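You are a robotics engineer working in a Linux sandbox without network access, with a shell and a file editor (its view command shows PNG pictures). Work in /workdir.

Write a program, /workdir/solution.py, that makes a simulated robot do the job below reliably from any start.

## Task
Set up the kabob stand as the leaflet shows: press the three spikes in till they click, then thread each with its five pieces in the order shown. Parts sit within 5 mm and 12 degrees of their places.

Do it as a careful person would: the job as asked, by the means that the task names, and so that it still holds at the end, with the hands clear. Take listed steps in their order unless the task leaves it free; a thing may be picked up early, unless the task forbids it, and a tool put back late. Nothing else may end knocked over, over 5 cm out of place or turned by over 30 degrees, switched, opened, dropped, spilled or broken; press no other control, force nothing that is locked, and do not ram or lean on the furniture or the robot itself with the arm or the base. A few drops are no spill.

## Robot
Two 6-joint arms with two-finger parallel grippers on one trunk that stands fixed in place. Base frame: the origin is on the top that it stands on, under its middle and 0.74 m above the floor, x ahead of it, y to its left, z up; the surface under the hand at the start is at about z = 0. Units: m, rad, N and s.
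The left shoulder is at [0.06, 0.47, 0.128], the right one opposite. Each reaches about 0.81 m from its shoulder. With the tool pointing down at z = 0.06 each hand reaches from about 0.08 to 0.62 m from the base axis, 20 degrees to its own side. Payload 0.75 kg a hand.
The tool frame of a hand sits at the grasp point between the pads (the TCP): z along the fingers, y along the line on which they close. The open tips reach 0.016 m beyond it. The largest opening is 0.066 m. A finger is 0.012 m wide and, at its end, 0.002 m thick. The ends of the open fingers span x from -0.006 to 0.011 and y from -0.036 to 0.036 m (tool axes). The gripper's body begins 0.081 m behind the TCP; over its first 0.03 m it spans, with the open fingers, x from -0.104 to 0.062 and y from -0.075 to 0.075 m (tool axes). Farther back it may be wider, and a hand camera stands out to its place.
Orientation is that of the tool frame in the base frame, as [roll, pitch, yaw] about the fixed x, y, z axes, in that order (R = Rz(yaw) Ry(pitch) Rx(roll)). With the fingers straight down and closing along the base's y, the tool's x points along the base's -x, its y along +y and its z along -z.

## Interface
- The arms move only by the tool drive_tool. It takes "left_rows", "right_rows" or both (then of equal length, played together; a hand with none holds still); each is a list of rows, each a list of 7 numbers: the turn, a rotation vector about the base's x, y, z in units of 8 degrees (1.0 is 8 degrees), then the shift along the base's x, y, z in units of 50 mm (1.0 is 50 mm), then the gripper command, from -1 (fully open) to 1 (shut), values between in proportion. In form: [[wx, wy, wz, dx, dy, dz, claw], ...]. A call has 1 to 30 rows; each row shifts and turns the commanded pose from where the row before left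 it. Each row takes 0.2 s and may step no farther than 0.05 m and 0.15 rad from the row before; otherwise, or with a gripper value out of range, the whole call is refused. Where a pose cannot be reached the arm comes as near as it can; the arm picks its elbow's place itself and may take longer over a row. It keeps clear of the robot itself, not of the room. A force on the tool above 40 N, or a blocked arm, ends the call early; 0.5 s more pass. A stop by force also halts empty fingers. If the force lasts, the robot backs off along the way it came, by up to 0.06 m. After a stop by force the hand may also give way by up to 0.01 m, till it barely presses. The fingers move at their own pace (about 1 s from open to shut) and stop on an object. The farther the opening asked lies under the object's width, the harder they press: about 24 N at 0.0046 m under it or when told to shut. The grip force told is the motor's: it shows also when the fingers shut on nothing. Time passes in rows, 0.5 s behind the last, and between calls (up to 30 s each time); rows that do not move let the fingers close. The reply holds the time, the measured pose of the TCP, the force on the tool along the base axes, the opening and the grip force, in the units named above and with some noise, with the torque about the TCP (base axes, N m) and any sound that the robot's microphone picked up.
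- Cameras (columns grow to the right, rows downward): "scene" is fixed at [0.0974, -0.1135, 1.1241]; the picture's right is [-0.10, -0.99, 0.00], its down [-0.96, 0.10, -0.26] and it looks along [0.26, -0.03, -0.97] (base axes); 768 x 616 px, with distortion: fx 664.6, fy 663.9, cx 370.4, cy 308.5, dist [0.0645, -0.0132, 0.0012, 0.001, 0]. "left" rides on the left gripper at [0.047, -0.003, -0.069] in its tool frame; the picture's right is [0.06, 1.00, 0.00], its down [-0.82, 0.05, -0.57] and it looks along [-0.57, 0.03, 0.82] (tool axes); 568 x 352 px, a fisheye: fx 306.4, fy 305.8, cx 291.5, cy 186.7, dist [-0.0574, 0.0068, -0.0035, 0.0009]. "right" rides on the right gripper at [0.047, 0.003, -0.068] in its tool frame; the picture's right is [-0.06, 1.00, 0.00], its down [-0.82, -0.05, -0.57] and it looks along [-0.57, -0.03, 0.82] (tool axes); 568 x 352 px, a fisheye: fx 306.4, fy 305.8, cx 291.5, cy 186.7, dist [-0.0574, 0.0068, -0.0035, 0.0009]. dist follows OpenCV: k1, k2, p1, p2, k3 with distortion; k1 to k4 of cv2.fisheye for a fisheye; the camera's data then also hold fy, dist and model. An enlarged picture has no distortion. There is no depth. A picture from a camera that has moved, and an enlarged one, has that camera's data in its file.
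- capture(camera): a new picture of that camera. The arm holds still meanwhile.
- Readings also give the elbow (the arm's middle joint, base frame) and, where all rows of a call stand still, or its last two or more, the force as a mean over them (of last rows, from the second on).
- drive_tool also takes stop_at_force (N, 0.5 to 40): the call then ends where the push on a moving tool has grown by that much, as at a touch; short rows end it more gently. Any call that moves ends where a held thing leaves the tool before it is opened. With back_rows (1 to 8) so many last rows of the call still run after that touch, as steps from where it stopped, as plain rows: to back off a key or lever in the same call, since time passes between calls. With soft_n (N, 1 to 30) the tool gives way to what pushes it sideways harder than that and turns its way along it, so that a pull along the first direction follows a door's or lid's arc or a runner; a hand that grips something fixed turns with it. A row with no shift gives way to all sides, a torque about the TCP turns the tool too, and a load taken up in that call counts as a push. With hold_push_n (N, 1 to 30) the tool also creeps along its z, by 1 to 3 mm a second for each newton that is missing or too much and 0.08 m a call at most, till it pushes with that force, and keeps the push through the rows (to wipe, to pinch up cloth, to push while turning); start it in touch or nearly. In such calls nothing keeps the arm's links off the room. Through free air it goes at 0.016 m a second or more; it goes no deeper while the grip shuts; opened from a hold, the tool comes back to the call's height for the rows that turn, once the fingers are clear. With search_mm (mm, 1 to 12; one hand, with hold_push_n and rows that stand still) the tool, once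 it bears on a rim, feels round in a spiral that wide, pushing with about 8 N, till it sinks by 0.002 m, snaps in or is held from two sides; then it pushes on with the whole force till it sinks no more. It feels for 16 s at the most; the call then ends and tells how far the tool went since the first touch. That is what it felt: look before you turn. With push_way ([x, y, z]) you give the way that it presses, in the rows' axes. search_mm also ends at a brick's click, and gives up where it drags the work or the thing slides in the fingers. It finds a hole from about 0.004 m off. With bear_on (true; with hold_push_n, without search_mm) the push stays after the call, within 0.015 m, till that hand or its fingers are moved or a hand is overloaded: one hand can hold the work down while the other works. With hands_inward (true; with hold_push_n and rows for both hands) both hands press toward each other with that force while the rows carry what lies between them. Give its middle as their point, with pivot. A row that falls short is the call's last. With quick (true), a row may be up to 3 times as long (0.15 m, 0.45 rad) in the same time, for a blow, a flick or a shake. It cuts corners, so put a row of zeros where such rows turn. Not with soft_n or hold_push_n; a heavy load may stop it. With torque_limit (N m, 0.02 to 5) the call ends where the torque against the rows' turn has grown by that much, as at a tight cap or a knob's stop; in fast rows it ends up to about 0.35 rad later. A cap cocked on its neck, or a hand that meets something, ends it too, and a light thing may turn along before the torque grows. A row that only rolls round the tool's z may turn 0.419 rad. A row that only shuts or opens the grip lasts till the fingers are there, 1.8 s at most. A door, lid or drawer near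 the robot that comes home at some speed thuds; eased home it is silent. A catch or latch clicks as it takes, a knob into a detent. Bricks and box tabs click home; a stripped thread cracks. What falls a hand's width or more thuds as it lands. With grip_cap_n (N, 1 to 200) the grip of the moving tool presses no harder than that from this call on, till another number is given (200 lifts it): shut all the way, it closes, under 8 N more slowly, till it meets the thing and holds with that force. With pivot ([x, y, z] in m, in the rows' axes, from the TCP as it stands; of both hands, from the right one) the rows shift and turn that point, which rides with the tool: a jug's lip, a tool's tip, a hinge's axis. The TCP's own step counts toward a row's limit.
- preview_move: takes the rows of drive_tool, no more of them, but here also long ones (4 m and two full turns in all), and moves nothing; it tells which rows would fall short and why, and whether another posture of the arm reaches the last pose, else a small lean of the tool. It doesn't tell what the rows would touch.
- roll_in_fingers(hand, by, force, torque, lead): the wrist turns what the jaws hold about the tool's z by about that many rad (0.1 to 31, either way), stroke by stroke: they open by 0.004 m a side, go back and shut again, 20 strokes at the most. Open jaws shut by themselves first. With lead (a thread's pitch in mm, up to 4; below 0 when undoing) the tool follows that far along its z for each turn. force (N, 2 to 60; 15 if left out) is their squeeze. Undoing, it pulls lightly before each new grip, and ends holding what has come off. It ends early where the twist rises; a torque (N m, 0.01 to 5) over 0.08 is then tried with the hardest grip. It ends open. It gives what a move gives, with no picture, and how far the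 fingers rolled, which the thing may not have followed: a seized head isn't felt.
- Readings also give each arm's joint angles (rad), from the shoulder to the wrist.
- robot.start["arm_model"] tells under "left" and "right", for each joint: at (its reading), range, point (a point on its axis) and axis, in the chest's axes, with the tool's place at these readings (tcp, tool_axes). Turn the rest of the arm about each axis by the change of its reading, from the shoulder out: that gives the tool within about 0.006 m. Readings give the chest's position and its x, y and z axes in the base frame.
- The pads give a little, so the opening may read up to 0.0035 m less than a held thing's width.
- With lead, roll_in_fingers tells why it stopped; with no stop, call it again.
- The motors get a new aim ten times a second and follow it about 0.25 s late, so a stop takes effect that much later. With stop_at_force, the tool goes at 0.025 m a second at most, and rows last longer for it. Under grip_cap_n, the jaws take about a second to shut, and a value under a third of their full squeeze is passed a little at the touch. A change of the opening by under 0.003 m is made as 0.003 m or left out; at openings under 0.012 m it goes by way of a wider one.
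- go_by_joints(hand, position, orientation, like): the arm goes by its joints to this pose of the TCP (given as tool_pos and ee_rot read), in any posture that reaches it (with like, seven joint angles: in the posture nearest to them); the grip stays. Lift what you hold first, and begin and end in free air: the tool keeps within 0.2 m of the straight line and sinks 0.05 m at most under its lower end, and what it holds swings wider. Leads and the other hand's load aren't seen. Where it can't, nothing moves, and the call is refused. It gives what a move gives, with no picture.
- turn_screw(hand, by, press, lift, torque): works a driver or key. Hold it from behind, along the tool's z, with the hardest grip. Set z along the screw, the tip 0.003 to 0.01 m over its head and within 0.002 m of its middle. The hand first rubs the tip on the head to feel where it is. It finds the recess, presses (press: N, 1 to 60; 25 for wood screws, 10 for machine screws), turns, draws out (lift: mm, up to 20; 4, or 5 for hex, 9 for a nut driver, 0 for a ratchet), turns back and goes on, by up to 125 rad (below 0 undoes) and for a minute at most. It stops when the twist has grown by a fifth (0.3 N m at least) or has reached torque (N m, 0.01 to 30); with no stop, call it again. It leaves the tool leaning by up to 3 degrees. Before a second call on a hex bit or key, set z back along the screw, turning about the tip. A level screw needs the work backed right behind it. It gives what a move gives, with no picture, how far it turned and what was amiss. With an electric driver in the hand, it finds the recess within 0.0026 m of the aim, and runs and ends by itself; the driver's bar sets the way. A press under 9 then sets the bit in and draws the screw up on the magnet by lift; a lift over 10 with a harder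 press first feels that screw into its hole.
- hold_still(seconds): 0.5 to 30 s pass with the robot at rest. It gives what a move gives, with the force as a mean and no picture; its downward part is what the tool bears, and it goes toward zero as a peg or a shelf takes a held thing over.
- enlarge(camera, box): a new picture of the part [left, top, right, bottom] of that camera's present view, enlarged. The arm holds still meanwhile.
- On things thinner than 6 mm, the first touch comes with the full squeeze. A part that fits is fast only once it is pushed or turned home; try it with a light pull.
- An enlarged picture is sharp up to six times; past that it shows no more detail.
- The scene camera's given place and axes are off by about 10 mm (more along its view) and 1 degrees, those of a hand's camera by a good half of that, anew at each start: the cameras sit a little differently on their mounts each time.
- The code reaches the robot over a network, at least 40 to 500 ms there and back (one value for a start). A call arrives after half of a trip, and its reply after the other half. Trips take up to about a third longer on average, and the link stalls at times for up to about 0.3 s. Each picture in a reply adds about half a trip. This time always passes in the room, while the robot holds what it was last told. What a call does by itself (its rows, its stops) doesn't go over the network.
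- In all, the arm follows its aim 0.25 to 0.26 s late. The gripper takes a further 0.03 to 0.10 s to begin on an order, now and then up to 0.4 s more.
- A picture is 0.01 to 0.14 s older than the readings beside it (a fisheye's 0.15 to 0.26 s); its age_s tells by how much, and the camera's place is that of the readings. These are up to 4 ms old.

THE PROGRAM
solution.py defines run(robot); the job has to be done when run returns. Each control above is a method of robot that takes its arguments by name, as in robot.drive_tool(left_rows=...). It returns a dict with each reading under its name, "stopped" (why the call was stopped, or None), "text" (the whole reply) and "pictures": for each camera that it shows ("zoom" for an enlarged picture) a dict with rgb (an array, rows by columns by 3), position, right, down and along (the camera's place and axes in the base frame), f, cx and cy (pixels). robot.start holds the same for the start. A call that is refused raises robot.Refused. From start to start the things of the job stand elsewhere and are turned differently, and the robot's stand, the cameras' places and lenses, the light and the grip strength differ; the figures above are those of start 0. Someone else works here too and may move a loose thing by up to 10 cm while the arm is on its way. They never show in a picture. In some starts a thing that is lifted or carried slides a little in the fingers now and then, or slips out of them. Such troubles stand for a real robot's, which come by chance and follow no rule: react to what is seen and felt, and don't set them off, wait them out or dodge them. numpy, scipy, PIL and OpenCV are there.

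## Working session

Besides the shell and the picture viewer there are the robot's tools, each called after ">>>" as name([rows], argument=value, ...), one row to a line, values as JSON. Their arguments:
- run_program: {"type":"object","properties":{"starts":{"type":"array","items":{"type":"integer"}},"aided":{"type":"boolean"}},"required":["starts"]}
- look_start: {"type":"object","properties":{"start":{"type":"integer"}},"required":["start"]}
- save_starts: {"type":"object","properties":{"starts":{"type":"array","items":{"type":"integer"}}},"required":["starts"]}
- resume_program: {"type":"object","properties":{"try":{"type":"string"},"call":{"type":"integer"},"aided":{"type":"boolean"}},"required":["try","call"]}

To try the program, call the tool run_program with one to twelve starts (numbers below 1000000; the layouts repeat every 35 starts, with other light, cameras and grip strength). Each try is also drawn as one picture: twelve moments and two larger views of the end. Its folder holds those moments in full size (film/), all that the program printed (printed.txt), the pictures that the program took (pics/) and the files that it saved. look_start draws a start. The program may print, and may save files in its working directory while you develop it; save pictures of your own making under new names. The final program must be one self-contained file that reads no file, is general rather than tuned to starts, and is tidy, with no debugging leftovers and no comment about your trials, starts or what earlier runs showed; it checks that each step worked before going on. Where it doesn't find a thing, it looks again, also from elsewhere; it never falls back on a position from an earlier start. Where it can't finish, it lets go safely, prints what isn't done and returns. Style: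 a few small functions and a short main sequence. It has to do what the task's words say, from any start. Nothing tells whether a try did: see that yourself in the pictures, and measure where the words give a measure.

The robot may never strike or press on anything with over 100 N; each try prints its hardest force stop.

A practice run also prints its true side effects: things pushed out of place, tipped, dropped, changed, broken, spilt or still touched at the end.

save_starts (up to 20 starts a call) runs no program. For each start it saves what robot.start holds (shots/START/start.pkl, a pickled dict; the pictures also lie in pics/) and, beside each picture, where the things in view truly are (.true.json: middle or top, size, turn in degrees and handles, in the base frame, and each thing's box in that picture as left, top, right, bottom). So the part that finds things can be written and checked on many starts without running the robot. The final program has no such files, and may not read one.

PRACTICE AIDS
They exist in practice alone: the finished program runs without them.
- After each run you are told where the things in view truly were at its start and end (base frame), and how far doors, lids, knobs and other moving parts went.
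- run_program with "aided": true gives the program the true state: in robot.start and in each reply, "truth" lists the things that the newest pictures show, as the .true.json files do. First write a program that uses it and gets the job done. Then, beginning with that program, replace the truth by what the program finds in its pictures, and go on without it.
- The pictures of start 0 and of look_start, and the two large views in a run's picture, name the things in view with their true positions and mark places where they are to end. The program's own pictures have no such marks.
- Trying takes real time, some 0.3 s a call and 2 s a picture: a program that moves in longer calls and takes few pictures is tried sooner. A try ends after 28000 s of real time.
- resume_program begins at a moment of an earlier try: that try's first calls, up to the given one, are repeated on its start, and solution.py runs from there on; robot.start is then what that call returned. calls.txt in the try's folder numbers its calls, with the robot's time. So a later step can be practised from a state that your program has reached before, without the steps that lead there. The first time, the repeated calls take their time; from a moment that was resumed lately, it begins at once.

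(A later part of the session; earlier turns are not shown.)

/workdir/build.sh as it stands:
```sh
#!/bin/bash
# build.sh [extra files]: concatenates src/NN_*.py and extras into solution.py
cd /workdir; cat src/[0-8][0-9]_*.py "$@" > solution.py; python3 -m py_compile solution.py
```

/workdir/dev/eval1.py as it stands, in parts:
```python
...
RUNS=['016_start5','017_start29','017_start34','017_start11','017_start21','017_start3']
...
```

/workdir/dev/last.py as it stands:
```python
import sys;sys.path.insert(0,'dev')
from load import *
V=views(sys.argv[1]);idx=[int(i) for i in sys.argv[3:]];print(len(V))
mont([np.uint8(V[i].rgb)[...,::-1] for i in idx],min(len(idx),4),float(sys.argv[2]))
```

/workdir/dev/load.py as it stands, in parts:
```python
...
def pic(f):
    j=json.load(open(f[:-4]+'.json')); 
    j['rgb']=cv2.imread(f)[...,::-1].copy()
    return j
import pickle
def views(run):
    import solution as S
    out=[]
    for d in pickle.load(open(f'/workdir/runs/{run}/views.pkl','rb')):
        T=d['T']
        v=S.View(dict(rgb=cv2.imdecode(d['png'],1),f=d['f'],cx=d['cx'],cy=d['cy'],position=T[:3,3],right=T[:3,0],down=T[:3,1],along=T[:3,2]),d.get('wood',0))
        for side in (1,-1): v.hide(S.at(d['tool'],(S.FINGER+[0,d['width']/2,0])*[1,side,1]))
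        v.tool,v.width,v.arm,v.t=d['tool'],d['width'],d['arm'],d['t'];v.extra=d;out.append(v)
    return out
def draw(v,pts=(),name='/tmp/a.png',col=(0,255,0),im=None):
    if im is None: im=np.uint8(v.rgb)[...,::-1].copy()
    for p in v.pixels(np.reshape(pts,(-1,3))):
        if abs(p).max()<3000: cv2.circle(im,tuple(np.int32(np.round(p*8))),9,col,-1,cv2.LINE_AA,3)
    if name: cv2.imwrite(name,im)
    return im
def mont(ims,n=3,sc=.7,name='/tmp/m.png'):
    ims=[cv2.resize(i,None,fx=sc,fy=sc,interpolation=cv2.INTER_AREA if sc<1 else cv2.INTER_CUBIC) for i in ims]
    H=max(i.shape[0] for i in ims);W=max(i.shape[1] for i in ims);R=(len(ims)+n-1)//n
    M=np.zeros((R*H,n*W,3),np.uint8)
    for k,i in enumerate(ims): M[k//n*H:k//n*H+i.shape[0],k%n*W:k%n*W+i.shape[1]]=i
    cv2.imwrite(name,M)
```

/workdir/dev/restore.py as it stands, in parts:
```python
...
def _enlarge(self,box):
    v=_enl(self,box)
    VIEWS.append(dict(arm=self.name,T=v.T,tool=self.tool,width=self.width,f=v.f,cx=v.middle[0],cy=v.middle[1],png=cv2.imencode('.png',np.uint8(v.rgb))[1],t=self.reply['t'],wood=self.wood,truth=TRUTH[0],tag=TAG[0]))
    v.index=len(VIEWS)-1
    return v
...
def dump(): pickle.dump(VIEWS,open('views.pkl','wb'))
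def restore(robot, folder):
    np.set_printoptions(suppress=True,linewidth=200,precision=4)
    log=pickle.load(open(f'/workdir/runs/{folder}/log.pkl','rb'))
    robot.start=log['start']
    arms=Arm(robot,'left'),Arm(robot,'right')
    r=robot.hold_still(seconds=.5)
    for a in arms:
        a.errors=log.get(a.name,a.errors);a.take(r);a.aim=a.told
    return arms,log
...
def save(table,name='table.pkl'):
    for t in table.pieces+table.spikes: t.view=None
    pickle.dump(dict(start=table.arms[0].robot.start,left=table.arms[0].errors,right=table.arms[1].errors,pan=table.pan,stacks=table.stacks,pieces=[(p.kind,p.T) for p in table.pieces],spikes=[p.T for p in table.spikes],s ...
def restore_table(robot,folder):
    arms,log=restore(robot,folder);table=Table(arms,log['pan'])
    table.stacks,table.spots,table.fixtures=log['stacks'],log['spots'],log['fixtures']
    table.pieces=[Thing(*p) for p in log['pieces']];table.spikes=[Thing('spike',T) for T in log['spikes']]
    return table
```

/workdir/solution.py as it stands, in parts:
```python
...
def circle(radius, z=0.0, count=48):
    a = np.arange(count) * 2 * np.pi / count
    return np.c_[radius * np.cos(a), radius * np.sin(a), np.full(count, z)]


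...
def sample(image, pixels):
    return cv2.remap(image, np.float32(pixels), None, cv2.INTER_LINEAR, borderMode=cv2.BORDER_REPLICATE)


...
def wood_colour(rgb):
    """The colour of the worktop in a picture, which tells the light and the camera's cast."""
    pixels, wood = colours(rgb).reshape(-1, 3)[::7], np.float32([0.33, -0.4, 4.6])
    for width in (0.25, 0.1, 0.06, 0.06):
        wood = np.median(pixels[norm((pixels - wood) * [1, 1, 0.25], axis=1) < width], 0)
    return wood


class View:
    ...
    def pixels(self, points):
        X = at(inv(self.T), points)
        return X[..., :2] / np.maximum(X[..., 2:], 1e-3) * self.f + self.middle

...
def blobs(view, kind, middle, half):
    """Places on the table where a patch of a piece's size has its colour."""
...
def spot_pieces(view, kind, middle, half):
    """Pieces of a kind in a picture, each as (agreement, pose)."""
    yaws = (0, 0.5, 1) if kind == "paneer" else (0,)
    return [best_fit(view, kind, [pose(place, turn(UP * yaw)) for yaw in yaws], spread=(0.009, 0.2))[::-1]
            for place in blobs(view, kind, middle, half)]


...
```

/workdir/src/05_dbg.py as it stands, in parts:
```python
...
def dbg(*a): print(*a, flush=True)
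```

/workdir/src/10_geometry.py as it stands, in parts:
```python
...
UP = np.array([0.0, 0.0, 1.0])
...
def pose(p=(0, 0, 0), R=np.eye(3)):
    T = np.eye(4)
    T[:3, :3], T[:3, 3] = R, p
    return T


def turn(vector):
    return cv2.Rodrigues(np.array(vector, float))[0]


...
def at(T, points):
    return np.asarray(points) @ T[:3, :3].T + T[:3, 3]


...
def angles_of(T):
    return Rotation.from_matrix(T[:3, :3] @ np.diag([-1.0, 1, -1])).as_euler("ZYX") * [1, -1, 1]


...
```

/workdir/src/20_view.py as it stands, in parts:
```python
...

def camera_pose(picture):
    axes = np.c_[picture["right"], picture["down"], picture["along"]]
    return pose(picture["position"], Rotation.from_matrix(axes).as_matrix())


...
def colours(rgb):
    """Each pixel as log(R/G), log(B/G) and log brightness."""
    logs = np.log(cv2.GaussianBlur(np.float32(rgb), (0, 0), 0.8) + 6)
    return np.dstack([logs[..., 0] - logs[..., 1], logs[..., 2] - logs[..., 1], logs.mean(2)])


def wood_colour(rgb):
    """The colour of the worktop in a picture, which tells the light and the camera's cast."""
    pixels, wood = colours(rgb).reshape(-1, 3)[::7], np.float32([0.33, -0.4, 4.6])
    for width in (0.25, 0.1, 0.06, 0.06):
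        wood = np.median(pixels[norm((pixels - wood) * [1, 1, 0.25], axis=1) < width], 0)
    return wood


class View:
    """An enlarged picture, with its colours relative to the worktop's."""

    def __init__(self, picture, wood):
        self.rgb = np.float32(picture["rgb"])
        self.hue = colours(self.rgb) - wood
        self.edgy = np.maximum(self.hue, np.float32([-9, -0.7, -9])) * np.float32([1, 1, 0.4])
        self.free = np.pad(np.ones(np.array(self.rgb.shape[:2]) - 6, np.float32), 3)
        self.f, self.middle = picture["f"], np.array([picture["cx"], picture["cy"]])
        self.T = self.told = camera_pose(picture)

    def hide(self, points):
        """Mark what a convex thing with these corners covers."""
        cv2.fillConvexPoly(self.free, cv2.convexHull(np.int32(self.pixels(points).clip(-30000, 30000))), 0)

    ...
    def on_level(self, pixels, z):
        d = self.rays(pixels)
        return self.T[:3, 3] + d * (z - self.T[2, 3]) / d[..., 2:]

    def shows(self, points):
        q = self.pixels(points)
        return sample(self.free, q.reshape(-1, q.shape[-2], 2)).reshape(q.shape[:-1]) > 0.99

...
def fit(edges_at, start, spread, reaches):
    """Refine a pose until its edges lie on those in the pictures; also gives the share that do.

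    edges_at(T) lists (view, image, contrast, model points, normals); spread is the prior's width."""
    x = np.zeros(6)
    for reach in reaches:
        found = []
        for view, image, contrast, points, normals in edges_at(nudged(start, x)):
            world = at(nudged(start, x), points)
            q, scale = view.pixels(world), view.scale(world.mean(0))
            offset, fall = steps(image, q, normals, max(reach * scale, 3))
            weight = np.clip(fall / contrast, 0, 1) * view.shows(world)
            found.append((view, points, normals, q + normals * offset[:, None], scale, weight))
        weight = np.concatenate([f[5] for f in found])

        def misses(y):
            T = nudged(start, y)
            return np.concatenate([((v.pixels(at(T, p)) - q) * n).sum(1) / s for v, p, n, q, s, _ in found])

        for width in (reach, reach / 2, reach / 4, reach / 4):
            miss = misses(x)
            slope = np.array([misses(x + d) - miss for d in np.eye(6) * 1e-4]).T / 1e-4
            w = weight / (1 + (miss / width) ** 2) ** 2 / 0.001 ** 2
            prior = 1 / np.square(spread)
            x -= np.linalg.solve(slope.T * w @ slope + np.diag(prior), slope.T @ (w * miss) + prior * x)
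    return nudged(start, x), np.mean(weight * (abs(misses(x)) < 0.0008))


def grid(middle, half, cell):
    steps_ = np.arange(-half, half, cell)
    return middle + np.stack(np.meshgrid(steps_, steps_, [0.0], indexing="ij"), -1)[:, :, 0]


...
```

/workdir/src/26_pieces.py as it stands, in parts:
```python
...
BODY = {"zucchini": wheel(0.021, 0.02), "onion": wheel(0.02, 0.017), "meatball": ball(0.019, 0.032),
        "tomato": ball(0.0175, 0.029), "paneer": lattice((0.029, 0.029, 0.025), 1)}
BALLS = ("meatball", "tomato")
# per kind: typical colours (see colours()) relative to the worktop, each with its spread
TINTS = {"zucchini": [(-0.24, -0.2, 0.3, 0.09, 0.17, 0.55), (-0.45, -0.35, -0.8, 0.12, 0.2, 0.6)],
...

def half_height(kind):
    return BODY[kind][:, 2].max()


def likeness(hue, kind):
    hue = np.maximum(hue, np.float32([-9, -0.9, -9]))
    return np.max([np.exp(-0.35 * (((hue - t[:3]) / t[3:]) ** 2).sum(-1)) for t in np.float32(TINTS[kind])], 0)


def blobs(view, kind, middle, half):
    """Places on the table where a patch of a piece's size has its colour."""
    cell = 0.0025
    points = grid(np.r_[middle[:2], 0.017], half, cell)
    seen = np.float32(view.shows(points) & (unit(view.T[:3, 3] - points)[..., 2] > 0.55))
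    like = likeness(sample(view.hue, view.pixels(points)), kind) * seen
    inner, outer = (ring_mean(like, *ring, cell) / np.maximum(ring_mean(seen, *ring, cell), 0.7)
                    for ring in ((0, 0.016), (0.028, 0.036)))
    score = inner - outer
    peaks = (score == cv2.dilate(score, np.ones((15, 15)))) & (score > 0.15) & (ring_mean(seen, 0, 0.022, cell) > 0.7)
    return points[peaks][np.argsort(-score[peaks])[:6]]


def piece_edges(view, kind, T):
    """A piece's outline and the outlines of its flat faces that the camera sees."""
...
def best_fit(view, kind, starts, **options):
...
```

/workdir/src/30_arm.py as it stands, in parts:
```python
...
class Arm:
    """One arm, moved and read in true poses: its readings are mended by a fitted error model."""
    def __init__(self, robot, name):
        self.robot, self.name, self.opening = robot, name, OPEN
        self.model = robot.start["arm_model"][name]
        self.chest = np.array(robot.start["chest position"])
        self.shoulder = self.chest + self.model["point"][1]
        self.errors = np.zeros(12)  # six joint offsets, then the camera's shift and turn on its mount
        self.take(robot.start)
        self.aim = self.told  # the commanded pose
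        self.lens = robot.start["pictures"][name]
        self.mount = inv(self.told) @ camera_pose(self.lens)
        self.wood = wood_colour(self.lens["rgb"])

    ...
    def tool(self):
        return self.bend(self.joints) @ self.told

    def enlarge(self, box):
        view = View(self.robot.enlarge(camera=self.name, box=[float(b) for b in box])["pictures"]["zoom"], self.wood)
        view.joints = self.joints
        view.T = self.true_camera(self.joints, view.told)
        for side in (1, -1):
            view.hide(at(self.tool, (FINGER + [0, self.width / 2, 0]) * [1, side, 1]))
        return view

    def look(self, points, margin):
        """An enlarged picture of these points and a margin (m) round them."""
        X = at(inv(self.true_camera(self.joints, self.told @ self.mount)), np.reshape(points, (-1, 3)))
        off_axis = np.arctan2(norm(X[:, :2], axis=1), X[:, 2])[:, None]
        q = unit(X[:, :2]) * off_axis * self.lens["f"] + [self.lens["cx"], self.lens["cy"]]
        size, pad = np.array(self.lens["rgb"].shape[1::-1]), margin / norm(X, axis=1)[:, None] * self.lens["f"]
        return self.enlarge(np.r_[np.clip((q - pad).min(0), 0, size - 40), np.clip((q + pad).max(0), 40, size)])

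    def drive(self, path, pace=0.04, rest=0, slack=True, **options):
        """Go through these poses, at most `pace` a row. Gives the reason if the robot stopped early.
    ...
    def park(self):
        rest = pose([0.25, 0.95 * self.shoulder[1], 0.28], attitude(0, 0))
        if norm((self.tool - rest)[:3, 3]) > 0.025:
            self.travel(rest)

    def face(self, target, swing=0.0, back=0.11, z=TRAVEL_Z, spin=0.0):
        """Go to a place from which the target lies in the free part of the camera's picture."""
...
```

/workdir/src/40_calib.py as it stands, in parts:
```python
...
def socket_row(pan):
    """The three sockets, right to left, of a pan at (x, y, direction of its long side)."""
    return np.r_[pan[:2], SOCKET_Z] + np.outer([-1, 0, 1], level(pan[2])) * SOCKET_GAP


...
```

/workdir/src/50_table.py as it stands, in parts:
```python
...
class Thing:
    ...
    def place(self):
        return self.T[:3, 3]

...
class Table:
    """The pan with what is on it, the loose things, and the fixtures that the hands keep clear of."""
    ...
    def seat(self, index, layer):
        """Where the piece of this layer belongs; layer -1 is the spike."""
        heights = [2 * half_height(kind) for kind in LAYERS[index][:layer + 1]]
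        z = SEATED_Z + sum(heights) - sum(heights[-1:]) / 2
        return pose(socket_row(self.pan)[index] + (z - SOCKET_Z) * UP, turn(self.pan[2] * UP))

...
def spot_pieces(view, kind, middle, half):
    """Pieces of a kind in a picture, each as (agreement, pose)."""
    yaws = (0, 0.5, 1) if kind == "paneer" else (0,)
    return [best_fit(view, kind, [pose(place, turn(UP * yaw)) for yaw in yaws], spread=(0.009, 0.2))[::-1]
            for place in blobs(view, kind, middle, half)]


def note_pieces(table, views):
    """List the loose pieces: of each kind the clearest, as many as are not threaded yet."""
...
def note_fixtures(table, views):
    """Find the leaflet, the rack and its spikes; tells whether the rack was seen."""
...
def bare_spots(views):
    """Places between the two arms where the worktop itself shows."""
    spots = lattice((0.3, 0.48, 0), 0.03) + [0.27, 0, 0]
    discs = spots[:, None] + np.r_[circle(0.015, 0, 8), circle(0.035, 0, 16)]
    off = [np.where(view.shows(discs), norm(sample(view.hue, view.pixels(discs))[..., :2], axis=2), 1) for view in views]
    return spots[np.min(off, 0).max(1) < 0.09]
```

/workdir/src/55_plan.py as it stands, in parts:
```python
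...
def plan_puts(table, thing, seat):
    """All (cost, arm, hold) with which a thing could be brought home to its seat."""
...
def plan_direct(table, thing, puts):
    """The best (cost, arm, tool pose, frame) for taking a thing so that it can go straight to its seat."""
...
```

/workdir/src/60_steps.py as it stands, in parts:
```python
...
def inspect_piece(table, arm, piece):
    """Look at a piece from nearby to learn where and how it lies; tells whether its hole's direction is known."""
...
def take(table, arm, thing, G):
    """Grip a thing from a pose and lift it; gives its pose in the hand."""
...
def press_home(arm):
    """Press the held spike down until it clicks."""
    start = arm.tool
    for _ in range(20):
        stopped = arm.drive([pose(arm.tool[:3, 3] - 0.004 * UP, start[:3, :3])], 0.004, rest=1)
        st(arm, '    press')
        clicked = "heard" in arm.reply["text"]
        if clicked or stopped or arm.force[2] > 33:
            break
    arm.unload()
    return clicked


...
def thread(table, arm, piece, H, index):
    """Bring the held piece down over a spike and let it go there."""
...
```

```bash
cd /workdir && python3 - <<'E'
p='/workdir/src/60_steps.py';s=open(p).read()
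s=s.replace('arm.drive([pose(arm.tool[:3, 3] - 0.004 * UP, start[:3, :3])], 0.004, rest=1)','arm.drive([pose(arm.tool[:3, 3] + arm.force * [2e-4, 2e-4, 0] - 0.004 * UP, start[:3, :3])], 0.005, rest=1)')
open(p,'w').write(s)
p='/workdir/src/20_view.py';s=open(p).read()
s=s.replace('''            weight = np.clip(fall / contrast, 0, 1) * view.shows(world)
            found.append((view, points, normals, q + normals * offset[:, None], scale, weight))
        weight = np.concatenate([f[5] for f in found])
''','''            seen += list(view.shows(world))
            clear += list(np.clip(fall / contrast, 0, 1))
            found.append((view, points, normals, q + normals * offset[:, None], scale))
        weight = np.multiply(seen, clear)
''').replace('        found = []\n        for view, image','        found, seen, clear = [], [], []\n        for view, image').replace('for v, p, n, q, s, _ in found','for v, p, n, q, s in found')
s=s.replace('np.mean(weight * (abs(misses(x)) < 0.0008))','np.mean(weight * (abs(misses(x)) < 0.0008)) / max(np.mean(seen), 0.6)')
open(p,'w').write(s)
E
cat > dev/exp6.py <<'E'
EXTRA=[0]
def main(robot):
    table=restore_table(robot,'023_start0');arms=table.arms
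    try:
      for index,kind,near,extra in [(0,'zucchini',(.175,-.271),0),(1,'onion',(.14,-.35),.05),(2,'zucchini',(.506,-.328),.09),(0,'meatball',(.48,.013),0),(1,'paneer',(.354,.043),0)]:
        EXTRA[0]=extra
        p=min(table.pieces,key=lambda p:norm(p.place[:2]-near));seat=table.seat(index,len(table.stacks[index])-1)
        puts=plan_puts(table,p,seat)
        plan=plan_direct(table,p,puts)
        if not plan: dbg('no plan',kind);continue
        arm=plan[1]
        [a.park() for a in arms if a is not arm]
        inspect_piece(table,arm,p)
        c,arm,G,p.T=plan_direct(table,p,[q for q in puts if q[1] is arm])
        dbg(kind,arm.name,np.degrees(angles_of(G)))
        H=take(table,arm,p,G);table.pieces.remove(p)
        thread(table,arm,p,H,index)
        dbg([l for l in open('drives.txt') if 'heard' in l])
      arms[1].face(socket_row(table.pan)[1]+.03*UP,0,.25);arms[1].look(socket_row(table.pan),.08)
    except Trouble as e: dbg(e)
    finally: save(table)
E
./build.sh dev/restore.py dev/exp6.py; tail -1 runs/023_start0/calls.txt
```

```text
263 350.8 s drive_tool
```

>>> resume_program(try="023_start0", call=263)

```text
start 0: the program ran to its end; ended at 363 s after 7 calls; force stops 0; side effects: none; picture: runs/024_start0/film.png
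truly, at the start (base frame, m): iron drip pan middle [0.347, -0.149, 0.013], turned -97.0 degrees; zucchini wheel middle [0.488, -0.413, 0.014], turned -97.0 degrees; beef meatball middle [0.32, 0.169, 0.028], turned -10.0 degrees; red onion wheel middle [0.525, -0.223, 0.009], turned 171.0 degrees; paneer cube middle [0.345, 0.253, 0.025], turned 145.0 degrees; yellow tomato middle [0.159, -0.189, 0.015], turned 128.0 degrees; red onion wheel middle [0.39, -0.485, 0.013], turned -88.0 degrees; paneer cube middle [0.4, 0.292, 0.013], turned 75.0 degrees; yellow tomato middle [0.583, -0.567, 0.015], turned 136.0 degrees; zucchini wheel middle [0.506, -0.328, 0.01], turned -60.0 degrees; beef meatball middle [0.42, 0.145, 0.028], turned -88.0 degrees; zucchini wheel middle [0.175, -0.271, 0.01], turned 61.0 degrees; beef meatball middle [0.48, 0.013, 0.018], turned -67.0 degrees; red onion wheel middle [0.14, -0.35, 0.009], turned -71.0 degrees; paneer cube middle [0.354, 0.043, 0.025], turned 138.0 degrees; yellow tomato middle [0.489, -0.532, 0.019], turned 109.0 degrees
truly, at the end (base frame, m): iron drip pan middle [0.347, -0.149, 0.013], turned -97.0 degrees; zucchini wheel middle [0.488, -0.413, 0.014], turned -97.0 degrees; beef meatball middle [0.316, 0.169, 0.028], turned -10.0 degrees; red onion wheel middle [0.525, -0.223, 0.009], turned 171.0 degrees; paneer cube middle [0.341, 0.253, 0.025], turned 144.0 degrees; yellow tomato middle [0.159, -0.189, 0.015], turned 128.0 degrees; red onion wheel middle [0.39, -0.485, 0.013], turned -88.0 degrees; paneer cube middle [0.4, 0.292, 0.013], turned 75.0 degrees; yellow tomato middle [0.583, -0.567, 0.015], turned 136.0 degrees; zucchini wheel middle [0.506, -0.328, 0.01], turned -60.0 degrees; beef meatball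 middle [0.416, 0.145, 0.028], turned -88.0 degrees; zucchini wheel middle [0.175, -0.271, 0.01], turned 61.0 degrees; beef meatball middle [0.479, 0.01, 0.016], turned -68.0 degrees; red onion wheel middle [0.14, -0.35, 0.009], turned -71.0 degrees; paneer cube middle [0.35, 0.043, 0.025], turned 138.0 degrees; yellow tomato middle [0.489, -0.532, 0.019], turned 109.0 degrees
a zucchini is not where it was seen
```

```bash
cd /workdir && cat runs/024_start0/drives.txt | cut -c1-140; python3 dev/last.py 024_start0 .5 0 1 2
```

```text
351.9 l [241.7 455.1 283.8] lead [  96.2 -354.6  -71.2] [-2.3 -0.8  0.6] [0.25 0.08 1.05] 0.0237 [0.134, -0.545, 0.0, 1.887, -0.051, 1.827, 
351.9 r [ 251.3 -444.7  294.1] lead [ 31.8 233.5 -10.6] [-0.1  2.7 -1. ] [ 0.24 -0.01  0.09] 0.0241 [0.145, -0.545, 0.0, 1.852, -0.012, 1.79
356.6 r [ 176.4 -279.   246.1] lead [-0.9  1.4 -1.4] [-0.5 -0.1  0.5] [ 0.2 -0.6  1.4] 0.0659 [1.026, -0.347, 0.0, 1.874, -0.002, 1.765, -0.
359.2 r [  89.3 -247.3  241.3] lead [-1.   1.   1.3] [-0.5 -0.1 -0. ] [ 0.2 -1.8  0.1] 0.0659 [1.646, -0.286, 0.0, 1.871, -0.239, 1.822, 0.5
363.2 r [ 181.7 -377.9  245.2] lead [-4.7  1.3 -0.7] [-0.2  0.1  0.4] [1.8 1.5 2.2] 0.0659 [0.265, -0.672, 0.0, 2.122, 0.295, 1.766, -0.726]
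3
```

View /tmp/m.png

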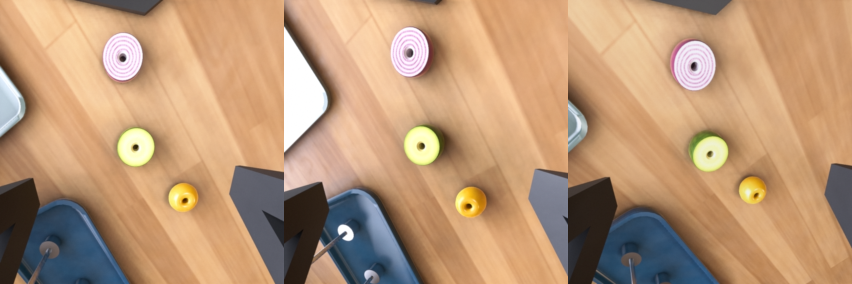

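```bash
cd /workdir && cat > dev/t.py <<'E'
import sys;sys.path.insert(0,'dev')
from load import *
from solution import *
np.set_printoptions(precision=2,suppress=True,linewidth=200)
c=np.array([.175,-.271,.01])
for v in views('024_start0'):
    print(v.extra['wood'],wood_colour(v.rgb),sample(v.hue,v.pixels(c+circle(.012,.01,4))[None])[0].ravel(),v.rgb[300,255],blobs(v,'zucchini',c,.14),[round(a,2) for a,T in spot_pieces(v,'zucchini',c,.14)])
for r in ['021_start0','017_start3','017_start21']:
    print(np.array([wood_colour(v.rgb)-v.extra['wood'] for v in views(r) if v.extra['tag'] in('survey','')][:16]).T)
E
python3 dev/t.py
```

```text
[ 0.35 -0.44  4.58] [ 0.26 -0.29  5.15] [-0.35  0.29  0.93 -0.36  0.28  0.93 -0.36  0.31  0.94 -0.35  0.29  0.93] [254. 255. 203.] [[ 0.17 -0.19  0.02]] [np.float64(0.31)]
[ 0.35 -0.44  4.58] [ 0.25 -0.3   5.14] [-0.35  0.21  0.91 -0.35  0.13  0.88 -0.35  0.21  0.91 -0.35  0.16  0.89] [255. 255. 204.] [[ 0.17 -0.19  0.02]] [np.float64(0.14)]
[ 0.35 -0.44  4.58] [ 0.26 -0.31  5.07] [-0.36  0.27  0.87 -0.36  0.22  0.86 -0.36  0.27  0.87 -0.36  0.24  0.86] [232. 237. 140.] [[ 0.17 -0.19  0.02]] [np.float64(0.32)]
[[ 0.01  0.01 -0.   -0.01  0.01  0.01 -0.04 -0.04 -0.01 -0.1  -0.11 -0.09 -0.09 -0.1  -0.08 -0.06]
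 [ 0.01  0.    0.    0.03  0.01 -0.    0.09  0.07  0.    0.15  0.16  0.13  0.11  0.15  0.12  0.06]
 [ 0.12  0.16  0.12  0.09  0.02  0.12  0.43  0.3   0.15  0.6   0.65  0.54  0.51  0.59  0.42  0.35]]
[[-0.02 -0.04 -0.04 -0.04 -0.03 -0.06 -0.04 -0.   -0.03 -0.02 -0.04 -0.05 -0.02 -0.02 -0.01 -0.03]
 [-0.01  0.01  0.02  0.01  0.07  0.03 -0.   -0.03 -0.01 -0.06 -0.   -0.   -0.08 -0.05 -0.01 -0.03]
 [ 0.13  0.15  0.21  0.12  0.05  0.24  0.11 -0.13 -0.03 -0.14 -0.01 -0.06 -0.36 -0.16  0.1   0.1 ]]
[[ 0.03  0.02 -0.01 -0.01  0.01  0.    0.02 -0.01 -0.01  0.05  0.05  0.03  0.06  0.04  0.    0.01]
 [-0.05 -0.03  0.01  0.02 -0.01 -0.01  0.   -0.   -0.   -0.12 -0.11 -0.09 -0.16 -0.09 -0.02 -0.02]
 [-0.18 -0.22 -0.01 -0.14 -0.15 -0.07 -0.07 -0.04 -0.33 -0.07  0.01  0.11 -0.05  0.04 -0.3  -0.31]]
```

```bash
cd /workdir && cat > dev/t.py <<'E'
import sys;sys.path.insert(0,'dev')
from eval1 import *
np.set_printoptions(precision=2,suppress=True,linewidth=220)
for r in RUNS+['021_start0']:
    V=views(r)
    for a in ('left','right'):
        W=np.array([wood_colour(v.rgb) for v in V if v.arm==a and v.extra['tag'] in('survey','')][:8])
        print(r,a[0],[v.extra['wood'] for v in V if v.arm==a][0],np.median(W,0),W[:,2])
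b=[[wood_colour(pic(f'shots/{i}/pics/000_{c}.png')['rgb'])[2] for c in('left','right','scene')] for i in range(35)]
print(np.percentile(b,[0,10,50,90,100],axis=0).T)
import json;print({k:v for k,v in json.load(open(sorted(glob.glob('runs/024_start0/pics/*.json'))[-1])).items() if k not in('right','down','along','position')})
E
python3 dev/t.py
```

```text
016_start5 l [ 0.32 -0.41  4.6 ] [ 0.31 -0.38  4.56] [4.62 4.62 4.67 4.61 4.5  4.43 4.42 4.48]
016_start5 r [ 0.24 -0.34  4.7 ] [ 0.25 -0.33  4.58] [4.47 4.55 4.78 4.62 4.72 4.71 4.39 4.32]
017_start29 l [ 0.31 -0.43  4.85] [ 0.31 -0.39  4.83] [4.78 4.65 4.91 5.   4.82 4.84 4.83 4.83]
017_start29 r [ 0.34 -0.44  4.77] [ 0.32 -0.39  4.77] [4.75 4.86 4.85 4.82 4.74 4.79 4.53 4.62]
017_start34 l [ 0.37 -0.43  4.69] [ 0.37 -0.41  4.78] [4.67 4.83 4.91 4.76 4.71 4.76 4.82 4.8 ]
017_start34 r [ 0.38 -0.42  4.67] [ 0.34 -0.37  4.9 ] [4.66 4.98 4.97 4.92 4.87 4.98 4.67 4.74]
017_start11 l [ 0.42 -0.46  4.61] [ 0.42 -0.48  4.61] [4.62 4.6  4.67 4.56 4.24 4.52 4.66 4.72]
017_start11 r [ 0.38 -0.48  4.52] [ 0.35 -0.45  4.7 ] [4.38 4.77 4.77 4.82 4.58 4.88 4.62 4.35]
017_start21 l [ 0.31 -0.37  4.67] [ 0.31 -0.38  4.56] [4.49 4.45 4.66 4.53 4.52 4.6  4.6  4.63]
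017_start21 r [ 0.28 -0.31  4.39] [ 0.31 -0.4   4.32] [4.05 4.31 4.39 4.5  4.33 4.42 4.08 4.08]
017_start3 l [ 0.33 -0.38  4.45] [ 0.31 -0.4   4.41] [4.43 4.31 4.44 4.39 4.1  4.3  4.55 4.56]
017_start3 r [ 0.38 -0.45  4.68] [ 0.34 -0.44  4.81] [4.81 4.83 4.9  4.8  4.73 4.92 4.79 4.56]
021_start0 l [ 0.33 -0.45  4.57] [ 0.33 -0.44  4.69] [4.69 4.73 4.69 4.66 4.59 4.69 5.   4.87]
021_start0 r [ 0.35 -0.44  4.58] [ 0.26 -0.32  5.11] [4.73 5.18 5.23 5.12 5.09 5.17 5.   4.93]
[[4.41 4.56 4.68 4.81 4.85]
 [4.39 4.56 4.67 4.81 4.96]
 [4.41 4.46 4.59 4.74 4.77]]
{'f': 550.1, 'cx': 265.0, 'cy': 473.8, 'age_s': 0.179}
```

```bash
cd /workdir && cat > dev/t.py <<'E'
import sys;sys.path.insert(0,'dev')
from eval1 import *
np.set_printoptions(precision=2,suppress=True,linewidth=220)
for r in ['021_start0','023_start0','024_start0','017_start11']:
    print(r,[f"{v.arm[0]}{v.t:.0f}:{np.log(np.percentile(v.rgb.mean(2),70)+6):.1f}" for v in views(r)][::1 if r<'017' or r>'02' else 4])
mont([cv2.imread(f) for f in sorted(glob.glob('runs/023_start0/film/*.png'))],6,.26)
E
python3 dev/t.py; ls runs/023_start0/film
```

```text
021_start0 ['l132:4.7', 'l136:4.5', 'l138:4.6', 'l140:4.7', 'l143:4.7', 'l145:4.8', 'l148:5.0', 'l150:4.8', 'r154:4.8', 'r158:5.2', 'r160:5.2', 'r162:5.1', 'r165:5.1', 'r166:5.2', 'r170:5.0', 'r172:5.0', 'r192:5.0']
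023_start0 ['r179:4.6', 'r190:4.9', 'r199:4.8', 'r213:4.5', 'l242:5.1', 'l251:5.0', 'l258:4.9', 'l272:4.8', 'l300:5.1', 'l309:4.9', 'l316:4.8', 'l329:5.0']
024_start0 ['r357:5.2', 'r359:5.2', 'r363:5.1']
017_start11 ['r11:4.6', 'r21:4.7', 'r28:4.7', 'r37:4.7', 'r51:4.5', 'r63:4.5', 'r72:4.6', 'r77:4.2', 'r83:4.6', 'r95:4.7', 'l107:4.6', 'l117:4.5', 'l125:4.6', 'l134:4.6', 'l148:4.6', 'l159:4.7', 'l166:4.6', 'l170:4.6']
00_172s.png
01_183s.png
02_203s.png
03_215s.png
04_227s.png
05_239s.png
06_266s.png
07_280s.png
08_296s.png
09_312s.png
10_350s.png
11_351s.png
```

View /tmp/m.png

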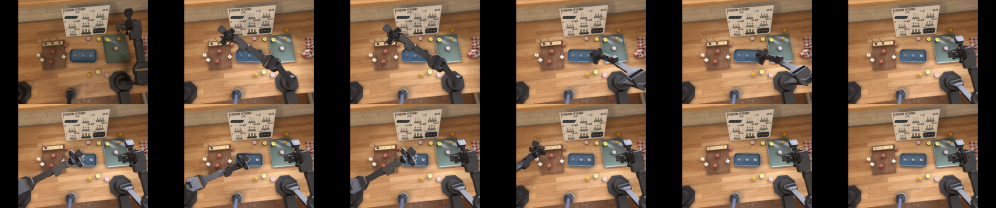

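```bash
cd /workdir && cat > dev/bright.py <<'E'
import sys;sys.path.insert(0,'dev')
from eval1 import *
a=cv2.imread('runs/018_start0/film/02_132s.png')[...,::-1];b=cv2.imread('runs/023_start0/film/05_239s.png')[...,::-1]
q=np.r_[np.linspace(1,99,50),99.5,99.8]
LUT=np.array([np.interp(np.arange(256),np.r_[0,np.percentile(a[...,c],q),255],np.r_[0,np.percentile(b[...,c],q),255]) for c in range(3)])
if __name__=='__main__':
  np.set_printoptions(precision=2,suppress=True,linewidth=220)
  print(LUT[:,::25].round())
  # pieces in the really bright views
  tr=json.load(open('shots/0/pics/000_scene.true.json'))['things']
  for kind in BODY:
    S=[]
    for r in ['021_start0','023_start0','024_start0']:
      for v in views(r):
        if r=='021_start0' and v.t<156: continue
        for t in tr:
          c=np.array(t['centre'])
          if kind in t['name'] and v.shows(c+circle(.025,0,6)).all():
            T,ag=fit(lambda T:piece_edges(v,kind,T),pose(c,turn(UP*np.radians(t['yaw']))),[.01]*3+[.1]*3,(.006,.004,.002,.001))
            if ag>.5:
              h=sample(v.hue,np.array([v.pixels(at(T,BODY[kind][::len(BODY[kind])//8+1]*s)) for s in (.4,.6,.8)])).reshape(-1,3)
              S.append(np.r_[np.median(h,0),likeness(h,kind).mean()])
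    print(kind,len(S));print(np.array(S)[::max(len(S)//6,1)].T)
E
python3 dev/bright.py
```

```text
[[  0.  41.  70. 105. 122. 147. 187. 221. 248. 253. 255.]
 [  0.  42.  69.  95. 130. 174. 182. 196. 243. 249. 254.]
 [  0.  40.  69. 108. 149. 155. 172. 235. 241. 247. 254.]]
zucchini 12
[[-0.35 -0.33 -0.36 -0.34 -0.31 -0.35]
 [ 0.31  0.05  0.33  0.06 -0.01  0.14]
 [ 0.94  0.83  0.92  0.74  0.78  0.89]
 [ 0.02  0.31  0.06  0.27  0.42  0.14]]
onion 11
[[-0.28 -0.16 -0.15 -0.15 -0.27 -0.25  0.48  0.24 -0.29 -0.22 -0.27]
 [ 0.51  0.51  0.51  0.51  0.52  0.53  0.59  0.67  0.5   0.55  0.52]
 [ 0.95  0.71  0.64  0.58  0.9   0.82 -0.44 -0.31  0.96  0.89  0.89]
 [ 0.09  0.55  0.53  0.55  0.17  0.15  0.72  0.56  0.09  0.15  0.11]]
meatball 0
[]
tomato 10
[[-0.25 -0.22 -0.29  0.11 -0.07  0.1  -0.03 -0.19 -0.11 -0.22]
 [-0.24 -0.32 -0.21 -1.32 -0.1  -1.53 -1.24 -0.4  -0.8  -0.46]
 [ 0.68  0.64  0.69 -0.52  0.29 -0.4   0.06  0.6   0.37  0.53]
 [ 0.13  0.18  0.1   0.83  0.32  0.89  0.74  0.23  0.5   0.22]]
paneer 5
[[-0.29 -0.27 -0.29 -0.3  -0.29]
 [ 0.39  0.38  0.39  0.39  0.4 ]
 [ 0.72  0.72  0.74  0.75  0.75]
 [ 0.17  0.28  0.16  0.17  0.25]]
```

```bash
cd /workdir && python3 - <<'E'
p='/workdir/src/20_view.py';s=open(p).read()
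s=s.replace('''    pixels, wood = colours(rgb).reshape(-1, 3)[::7], np.float32([0.33, -0.4, 4.6])
    for width in (0.25, 0.1, 0.06, 0.06):
        wood = np.median(pixels[norm((pixels - wood) * [1, 1, 0.25], axis=1) < width], 0)
''','''    pixels, wood = colours(rgb).reshape(-1, 3)[::7], USUAL_WOOD
    for width in (0.25, 0.1, 0.06, 0.06):
        wood = np.median(np.r_[[wood], pixels[norm((pixels - wood) * [1, 1, 0.25], axis=1) < width]], 0)
''')
s=s.replace('''        self.hue = colours(self.rgb) - wood
''','''        self.hue = colours(self.rgb)
        self.hue -= wood + np.clip((self.hue[..., 2:] - 5.2) / 0.3, 0, 1) * (USUAL_WOOD - wood)  # white has no cast
''')
s=s.replace('def camera_pose','USUAL_WOOD = np.float32([0.33, -0.42, 4.6])\n\n\ndef camera_pose',1)
open(p,'w').write(s)
p='/workdir/src/26_pieces.py';s=open(p).read()
a=s.index('# per kind: typical');b=s.index('def half_height')
s=s[:a]+'''# per kind: typical colours (see colours()) relative to the worktop, each with its spread; the last is overexposed
TINTS = {"zucchini": [(-0.24, -0.2, 0.3, 0.09, 0.17, 0.55), (-0.45, -0.35, -0.8, 0.12, 0.2, 0.6),
                      (-0.32, 0.1, 0.85, 0.05, 0.15, 0.25)],
         "onion": [(-0.1, 0.43, 0.3, 0.09, 0.08, 0.5), (0.4, 0.6, -0.8, 0.25, 0.15, 0.6),
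                   (-0.22, 0.5, 0.85, 0.08, 0.07, 0.25)],
         "meatball": [(0.28, 0.19, -0.25, 0.13, 0.11, 0.5), (0.12, 0.28, 0.3, 0.1, 0.09, 0.3)],
         "tomato": [(0.05, -0.9, -0.2, 0.13, 0.35, 0.7), (-0.2, -0.35, 0.55, 0.09, 0.2, 0.25)],
         "paneer": [(-0.22, 0.23, 0.5, 0.06, 0.08, 0.4), (-0.14, 0.12, 0.25, 0.045, 0.05, 0.3),
                    (-0.29, 0.37, 0.8, 0.05, 0.06, 0.25)],
         "paper": [(-0.22, 0.25, 0.3, 0.08, 0.1, 0.5), (-0.29, 0.37, 0.8, 0.05, 0.06, 0.25)]}


'''+s[b:]
open(p,'w').write(s)
p='/workdir/src/50_table.py';s=open(p).read()
a=s.index('    off = [np.where')
s=s[:a]+'''    offs = []
    for view in views:
        off = (sample(colours(view.rgb), view.pixels(discs)) - wood_colour(view.rgb)) * [1, 1, 0.15]
        offs.append(np.where(view.shows(discs), norm(off, axis=2), 1))
    return spots[np.min(offs, 0).max(1) < 0.09]
'''
open(p,'w').write(s)
p='/workdir/dev/load.py';s=open(p).read()
s=s.replace("def views(run):","def views(run,lut=None):").replace("rgb=cv2.imdecode(d['png'],1),","rgb=(lambda i:i if lut is None else np.dstack([lut[c][i[...,c]] for c in range(3)]))(cv2.imdecode(d['png'],1)),")
open(p,'w').write(s)
E
./build.sh; cat > dev/eval7.py <<'E'
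import sys;sys.path.insert(0,'dev')
from eval1 import *
import types
x=np.arange(256)/255;lin=x**2.2/(1-.7*x**2.2)
def lut(g): y=lin*g;return np.clip(y/(1+.7*y),0,1)**(1/2.2)*255
BR=np.array([lut(3.6),lut(4),lut(4.6)])
def job(a):
  r,L=a
  log=pickle.load(open(f'runs/{r}/log.pkl','rb'));tr=[t for t in log['seen'].values() if 'drip' not in t['name'] and 'spike' not in t['name']]
  V=[v for v in views(r,L) if v.extra['tag']=='survey'];robot=types.SimpleNamespace(start=log['start'])
  table=Table((Arm(robot,'left'),Arm(robot,'right')),log['pan']);ok=note_fixtures(table,V);note_pieces(table,V)
  bad=[(p.kind,p.place.round(2).tolist()) for p in table.pieces if min(norm(p.place-t['centre']) for t in tr if p.kind in t['name'])>.022]
  sp=bare_spots(V)
  return f"{r} {L is not None} {ok and table.spikes[0].place[:2].round(3)} n={len(table.pieces)} spots={len(sp)} {bad}"
if __name__=='__main__':
  from multiprocessing import Pool
  for s in Pool(2).imap(job,[(r,L) for r in RUNS for L in (None,BR)]): print(s)
E
OMP_NUM_THREADS=1 python3 dev/eval7.py
```

```text
016_start5 False [0.5 0.2] n=15 spots=50 []
016_start5 True [ 0.5 -0.1] n=15 spots=55 []
017_start29 False [0.5 0. ] n=15 spots=63 [('meatball', [0.4, 0.1, 0.01])]
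017_start29 True [0.7 0.3] n=15 spots=63 [('paneer', [0.48, 0.13, 0.01])]
017_start34 False [0.5 0.1] n=15 spots=63 []
017_start34 True [0.6 0.2] n=15 spots=56 [('paneer', [0.57, -0.4, 0.02])]
017_start11 False [0.5 0.1] n=15 spots=81 []
017_start11 True [0.2 0.1] n=15 spots=63 [('zucchini', [0.16, -0.2, 0.03]), ('paneer', [0.49, -0.7, 0.02])]
017_start21 False [0.5 0.4] n=15 spots=77 []
017_start21 True [-0.   0.1] n=15 spots=78 []
017_start3 False [0.5 0.1] n=15 spots=78 []
017_start3 True [ 0.2 -0.7] n=15 spots=73 [('paneer', [0.46, 0.62, 0.02])]
```

```bash
cd /workdir && python3 - <<'E'
p='/workdir/src/20_view.py';s=open(p).read()
s=s.replace('''        self.rgb = np.float32(picture["rgb"])
        self.hue = colours(self.rgb)
        self.hue -= wood + np.clip((self.hue[..., 2:] - 5.2) / 0.3, 0, 1) * (USUAL_WOOD - wood)  # white has no cast
''','''        self.rgb = np.float32(picture["rgb"])
        light = radiance(self.rgb) * radiance(rgb_of(USUAL_WOOD)) / radiance(rgb_of(wood))
        self.hue = colours(255 * (light / (1 + 0.7 * light)) ** (1 / 2.2)) - USUAL_WOOD
''')
s=s.replace('''def wood_colour''','''def rgb_of(colour):
    logs = np.float32([colour[0], 0, colour[1]])
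    return np.exp(logs - logs.mean() + colour[2]) - 6


def radiance(rgb):
    """Undoes the camera's tone curve."""
    y = (np.clip(rgb, 0, 255) / 255) ** 2.2
    return y / (1 - 0.7 * y)


def wood_colour''',1)
s=s.replace('"""An enlarged picture, with its colours relative to the worktop\'s."""','"""An enlarged picture, brought to the usual exposure, with its colours relative to the worktop\'s."""')
open(p,'w').write(s)
p='/workdir/src/26_pieces.py';s=open(p).read()
s=s.replace('0.85, 0.05, 0.15, 0.25','0.72, 0.05, 0.15, 0.3').replace('0.85, 0.08, 0.07, 0.25','0.72, 0.08, 0.07, 0.3').replace('0.8, 0.05, 0.06, 0.25','0.7, 0.05, 0.06, 0.3').replace('0.55, 0.09, 0.2, 0.25','0.45, 0.09, 0.2, 0.3').replace(", (0.12, 0.28, 0.3, 0.1, 0.09, 0.3)]","]").replace('; the last is overexposed','; pale ones bleach in bright light')
open(p,'w').write(s)
p='/workdir/src/30_arm.py';s=open(p).read()
s=s.replace('self.wood = wood_colour(self.lens["rgb"])','self.woods = [wood_colour(self.lens["rgb"])]')
s=s.replace('''        view = View(self.robot.enlarge(camera=self.name, box=[float(b) for b in box])["pictures"]["zoom"], self.wood)
''','''        picture = self.robot.enlarge(camera=self.name, box=[float(b) for b in box])["pictures"]["zoom"]
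        if box[2] - box[0] > 200 and self.told[2, 3] > 0.22 and self.width > 0.05:
            self.woods.append(wood_colour(picture["rgb"]))
        view = View(picture, np.median(self.woods[-5:], 0))
''')
open(p,'w').write(s)
p='/workdir/dev/restore.py';s=open(p).read()
s=s.replace('wood=self.wood,','wood=np.median(self.woods[-5:],0),').replace("a.take(r);","a.woods=log.get('woods',{}).get(a.name,a.woods);a.take(r);").replace("spots=table.spots,","spots=table.spots,woods={a.name:a.woods for a in table.arms},")
open(p,'w').write(s)
p='/workdir/dev/load.py';s=open(p).read()
a=s.index('def views');b=s.index('def draw')
s=s[:a]+'''def views(run,lut=None):
    import solution as S
    out=[];W={}
    for d in pickle.load(open(f'/workdir/runs/{run}/views.pkl','rb')):
        T=d['T'];rgb=cv2.imdecode(d['png'],1);wood=d.get('wood',S.USUAL_WOOD)
        if lut is not None: rgb=np.dstack([lut[c][rgb[...,c]] for c in range(3)])
        if run<'025':
            w=W.setdefault(d['arm'],[wood])
            if d['f']<900 and d['tool'][2,3]>.22 and d['width']>.05: w.append(S.wood_colour(rgb))
            wood=np.median(w[-5:],0)
        v=S.View(dict(rgb=rgb,f=d['f'],cx=d['cx'],cy=d['cy'],position=T[:3,3],right=T[:3,0],down=T[:3,1],along=T[:3,2]),wood)
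        for side in (1,-1): v.hide(S.at(d['tool'],(S.FINGER+[0,d['width']/2,0])*[1,side,1]))
        v.tool,v.width,v.arm,v.t=d['tool'],d['width'],d['arm'],d['t'];v.extra=d;out.append(v)
    return out
'''+s[b:]
open(p,'w').write(s)
E
./build.sh; sed -i 's/table.spikes\[0\].place\[:2\].round(3)/table.spikes[0].place[:2].round(3).tolist()/' dev/eval7.py; OMP_NUM_THREADS=1 python3 dev/eval7.py; python3 dev/bright.py | awk '/^[a-z]/{print} / \]\]|\]\]/{print}'
```

```text
016_start5 False [0.456, 0.173] n=15 spots=50 []
016_start5 True [0.456, 0.171] n=15 spots=55 []
017_start29 False [0.452, 0.038] n=15 spots=63 [('meatball', [0.4, 0.1, 0.01])]
017_start29 True [0.448, 0.038] n=15 spots=63 []
017_start34 False [0.502, 0.056] n=15 spots=63 [('meatball', [0.43, 0.14, 0.02])]
017_start34 True [0.498, 0.056] n=15 spots=56 []
017_start11 False [0.492, 0.13] n=15 spots=81 []
017_start11 True [0.492, 0.13] n=15 spots=63 []
017_start21 False [0.508, 0.421] n=15 spots=77 []
017_start21 True [0.508, 0.421] n=15 spots=78 []
017_start3 False [0.478, 0.102] n=15 spots=78 []
017_start3 True [0.478, 0.102] n=15 spots=73 []
 [  0.  40.  69. 108. 149. 155. 172. 235. 241. 247. 254.]]
zucchini 12
 [ 0.56  0.69  0.44  0.62  0.77  0.56]]
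onion 11
 [ 0.83  0.89  0.91  0.76  0.73  0.6   0.74  0.66  0.83  0.49  0.66]]
meatball 3
 [ 0.7   0.72  0.7 ]]
tomato 10
 [ 0.6   0.65  0.5   0.56  0.32  0.58  0.83  0.73  0.79  0.65]]
paneer 6
 [ 0.64  0.69  0.86  0.55  0.55  0.54]]
```

```bash
cd /workdir && python3 - <<'E'
p='/workdir/src/26_pieces.py';s=open(p).read()
s=s.replace('points = grid(np.r_[middle[:2], 0.017], half, cell)','points = grid(np.r_[middle[:2], half_height(kind) + 0.007], half, cell)')
open(p,'w').write(s)
p='/workdir/src/50_table.py';s=open(p).read()
s=s.replace('''    return [best_fit(view, kind, [pose(place, turn(UP * yaw)) for yaw in yaws], spread=(0.009, 0.2))[::-1]
            for place in blobs(view, kind, middle, half)]
''','''    found = [best_fit(view, kind, [pose(place, turn(UP * yaw)) for yaw in yaws], spread=(0.009, 0.2))
             for place in blobs(view, kind, middle, half)]
    return [(agreement, pose(view.on_level(view.pixels(T[:3, 3]), half_height(kind) + 0.006), T[:3, :3]))
            for T, agreement in found]
''')
open(p,'w').write(s)
E
./build.sh; sed -i 's/>.022\]/>.014]/' dev/eval7.py; OMP_NUM_THREADS=1 python3 dev/eval7.py | cut -c1-150;  ./build.sh dev/restore.py dev/exp6.py; python3 - <<'E'
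import pickle,numpy as np
l=pickle.load(open('/workdir/runs/023_start0/log.pkl','rb'));w=[np.float32([.26,-.32,5.1])]*5
l['woods']={'left':w,'right':list(w)};pickle.dump(l,open('/workdir/runs/023_start0/log.pkl','wb'))
E
```

```text
016_start5 False [0.456, 0.173] n=15 spots=50 []
016_start5 True [0.456, 0.171] n=15 spots=55 []
017_start29 False [0.452, 0.038] n=15 spots=63 [('meatball', [0.38, 0.1, 0.02])]
017_start29 True [0.448, 0.038] n=15 spots=63 []
017_start34 False [0.502, 0.056] n=15 spots=63 [('meatball', [0.43, 0.13, 0.02])]
017_start34 True [0.498, 0.056] n=15 spots=56 [('meatball', [0.43, 0.13, 0.02])]
017_start11 False [0.492, 0.13] n=15 spots=81 []
017_start11 True [0.492, 0.13] n=15 spots=63 []
017_start21 False [0.508, 0.421] n=15 spots=77 []
017_start21 True [0.508, 0.421] n=15 spots=78 []
017_start3 False [0.478, 0.102] n=15 spots=78 []
017_start3 True [0.478, 0.102] n=15 spots=73 []
```

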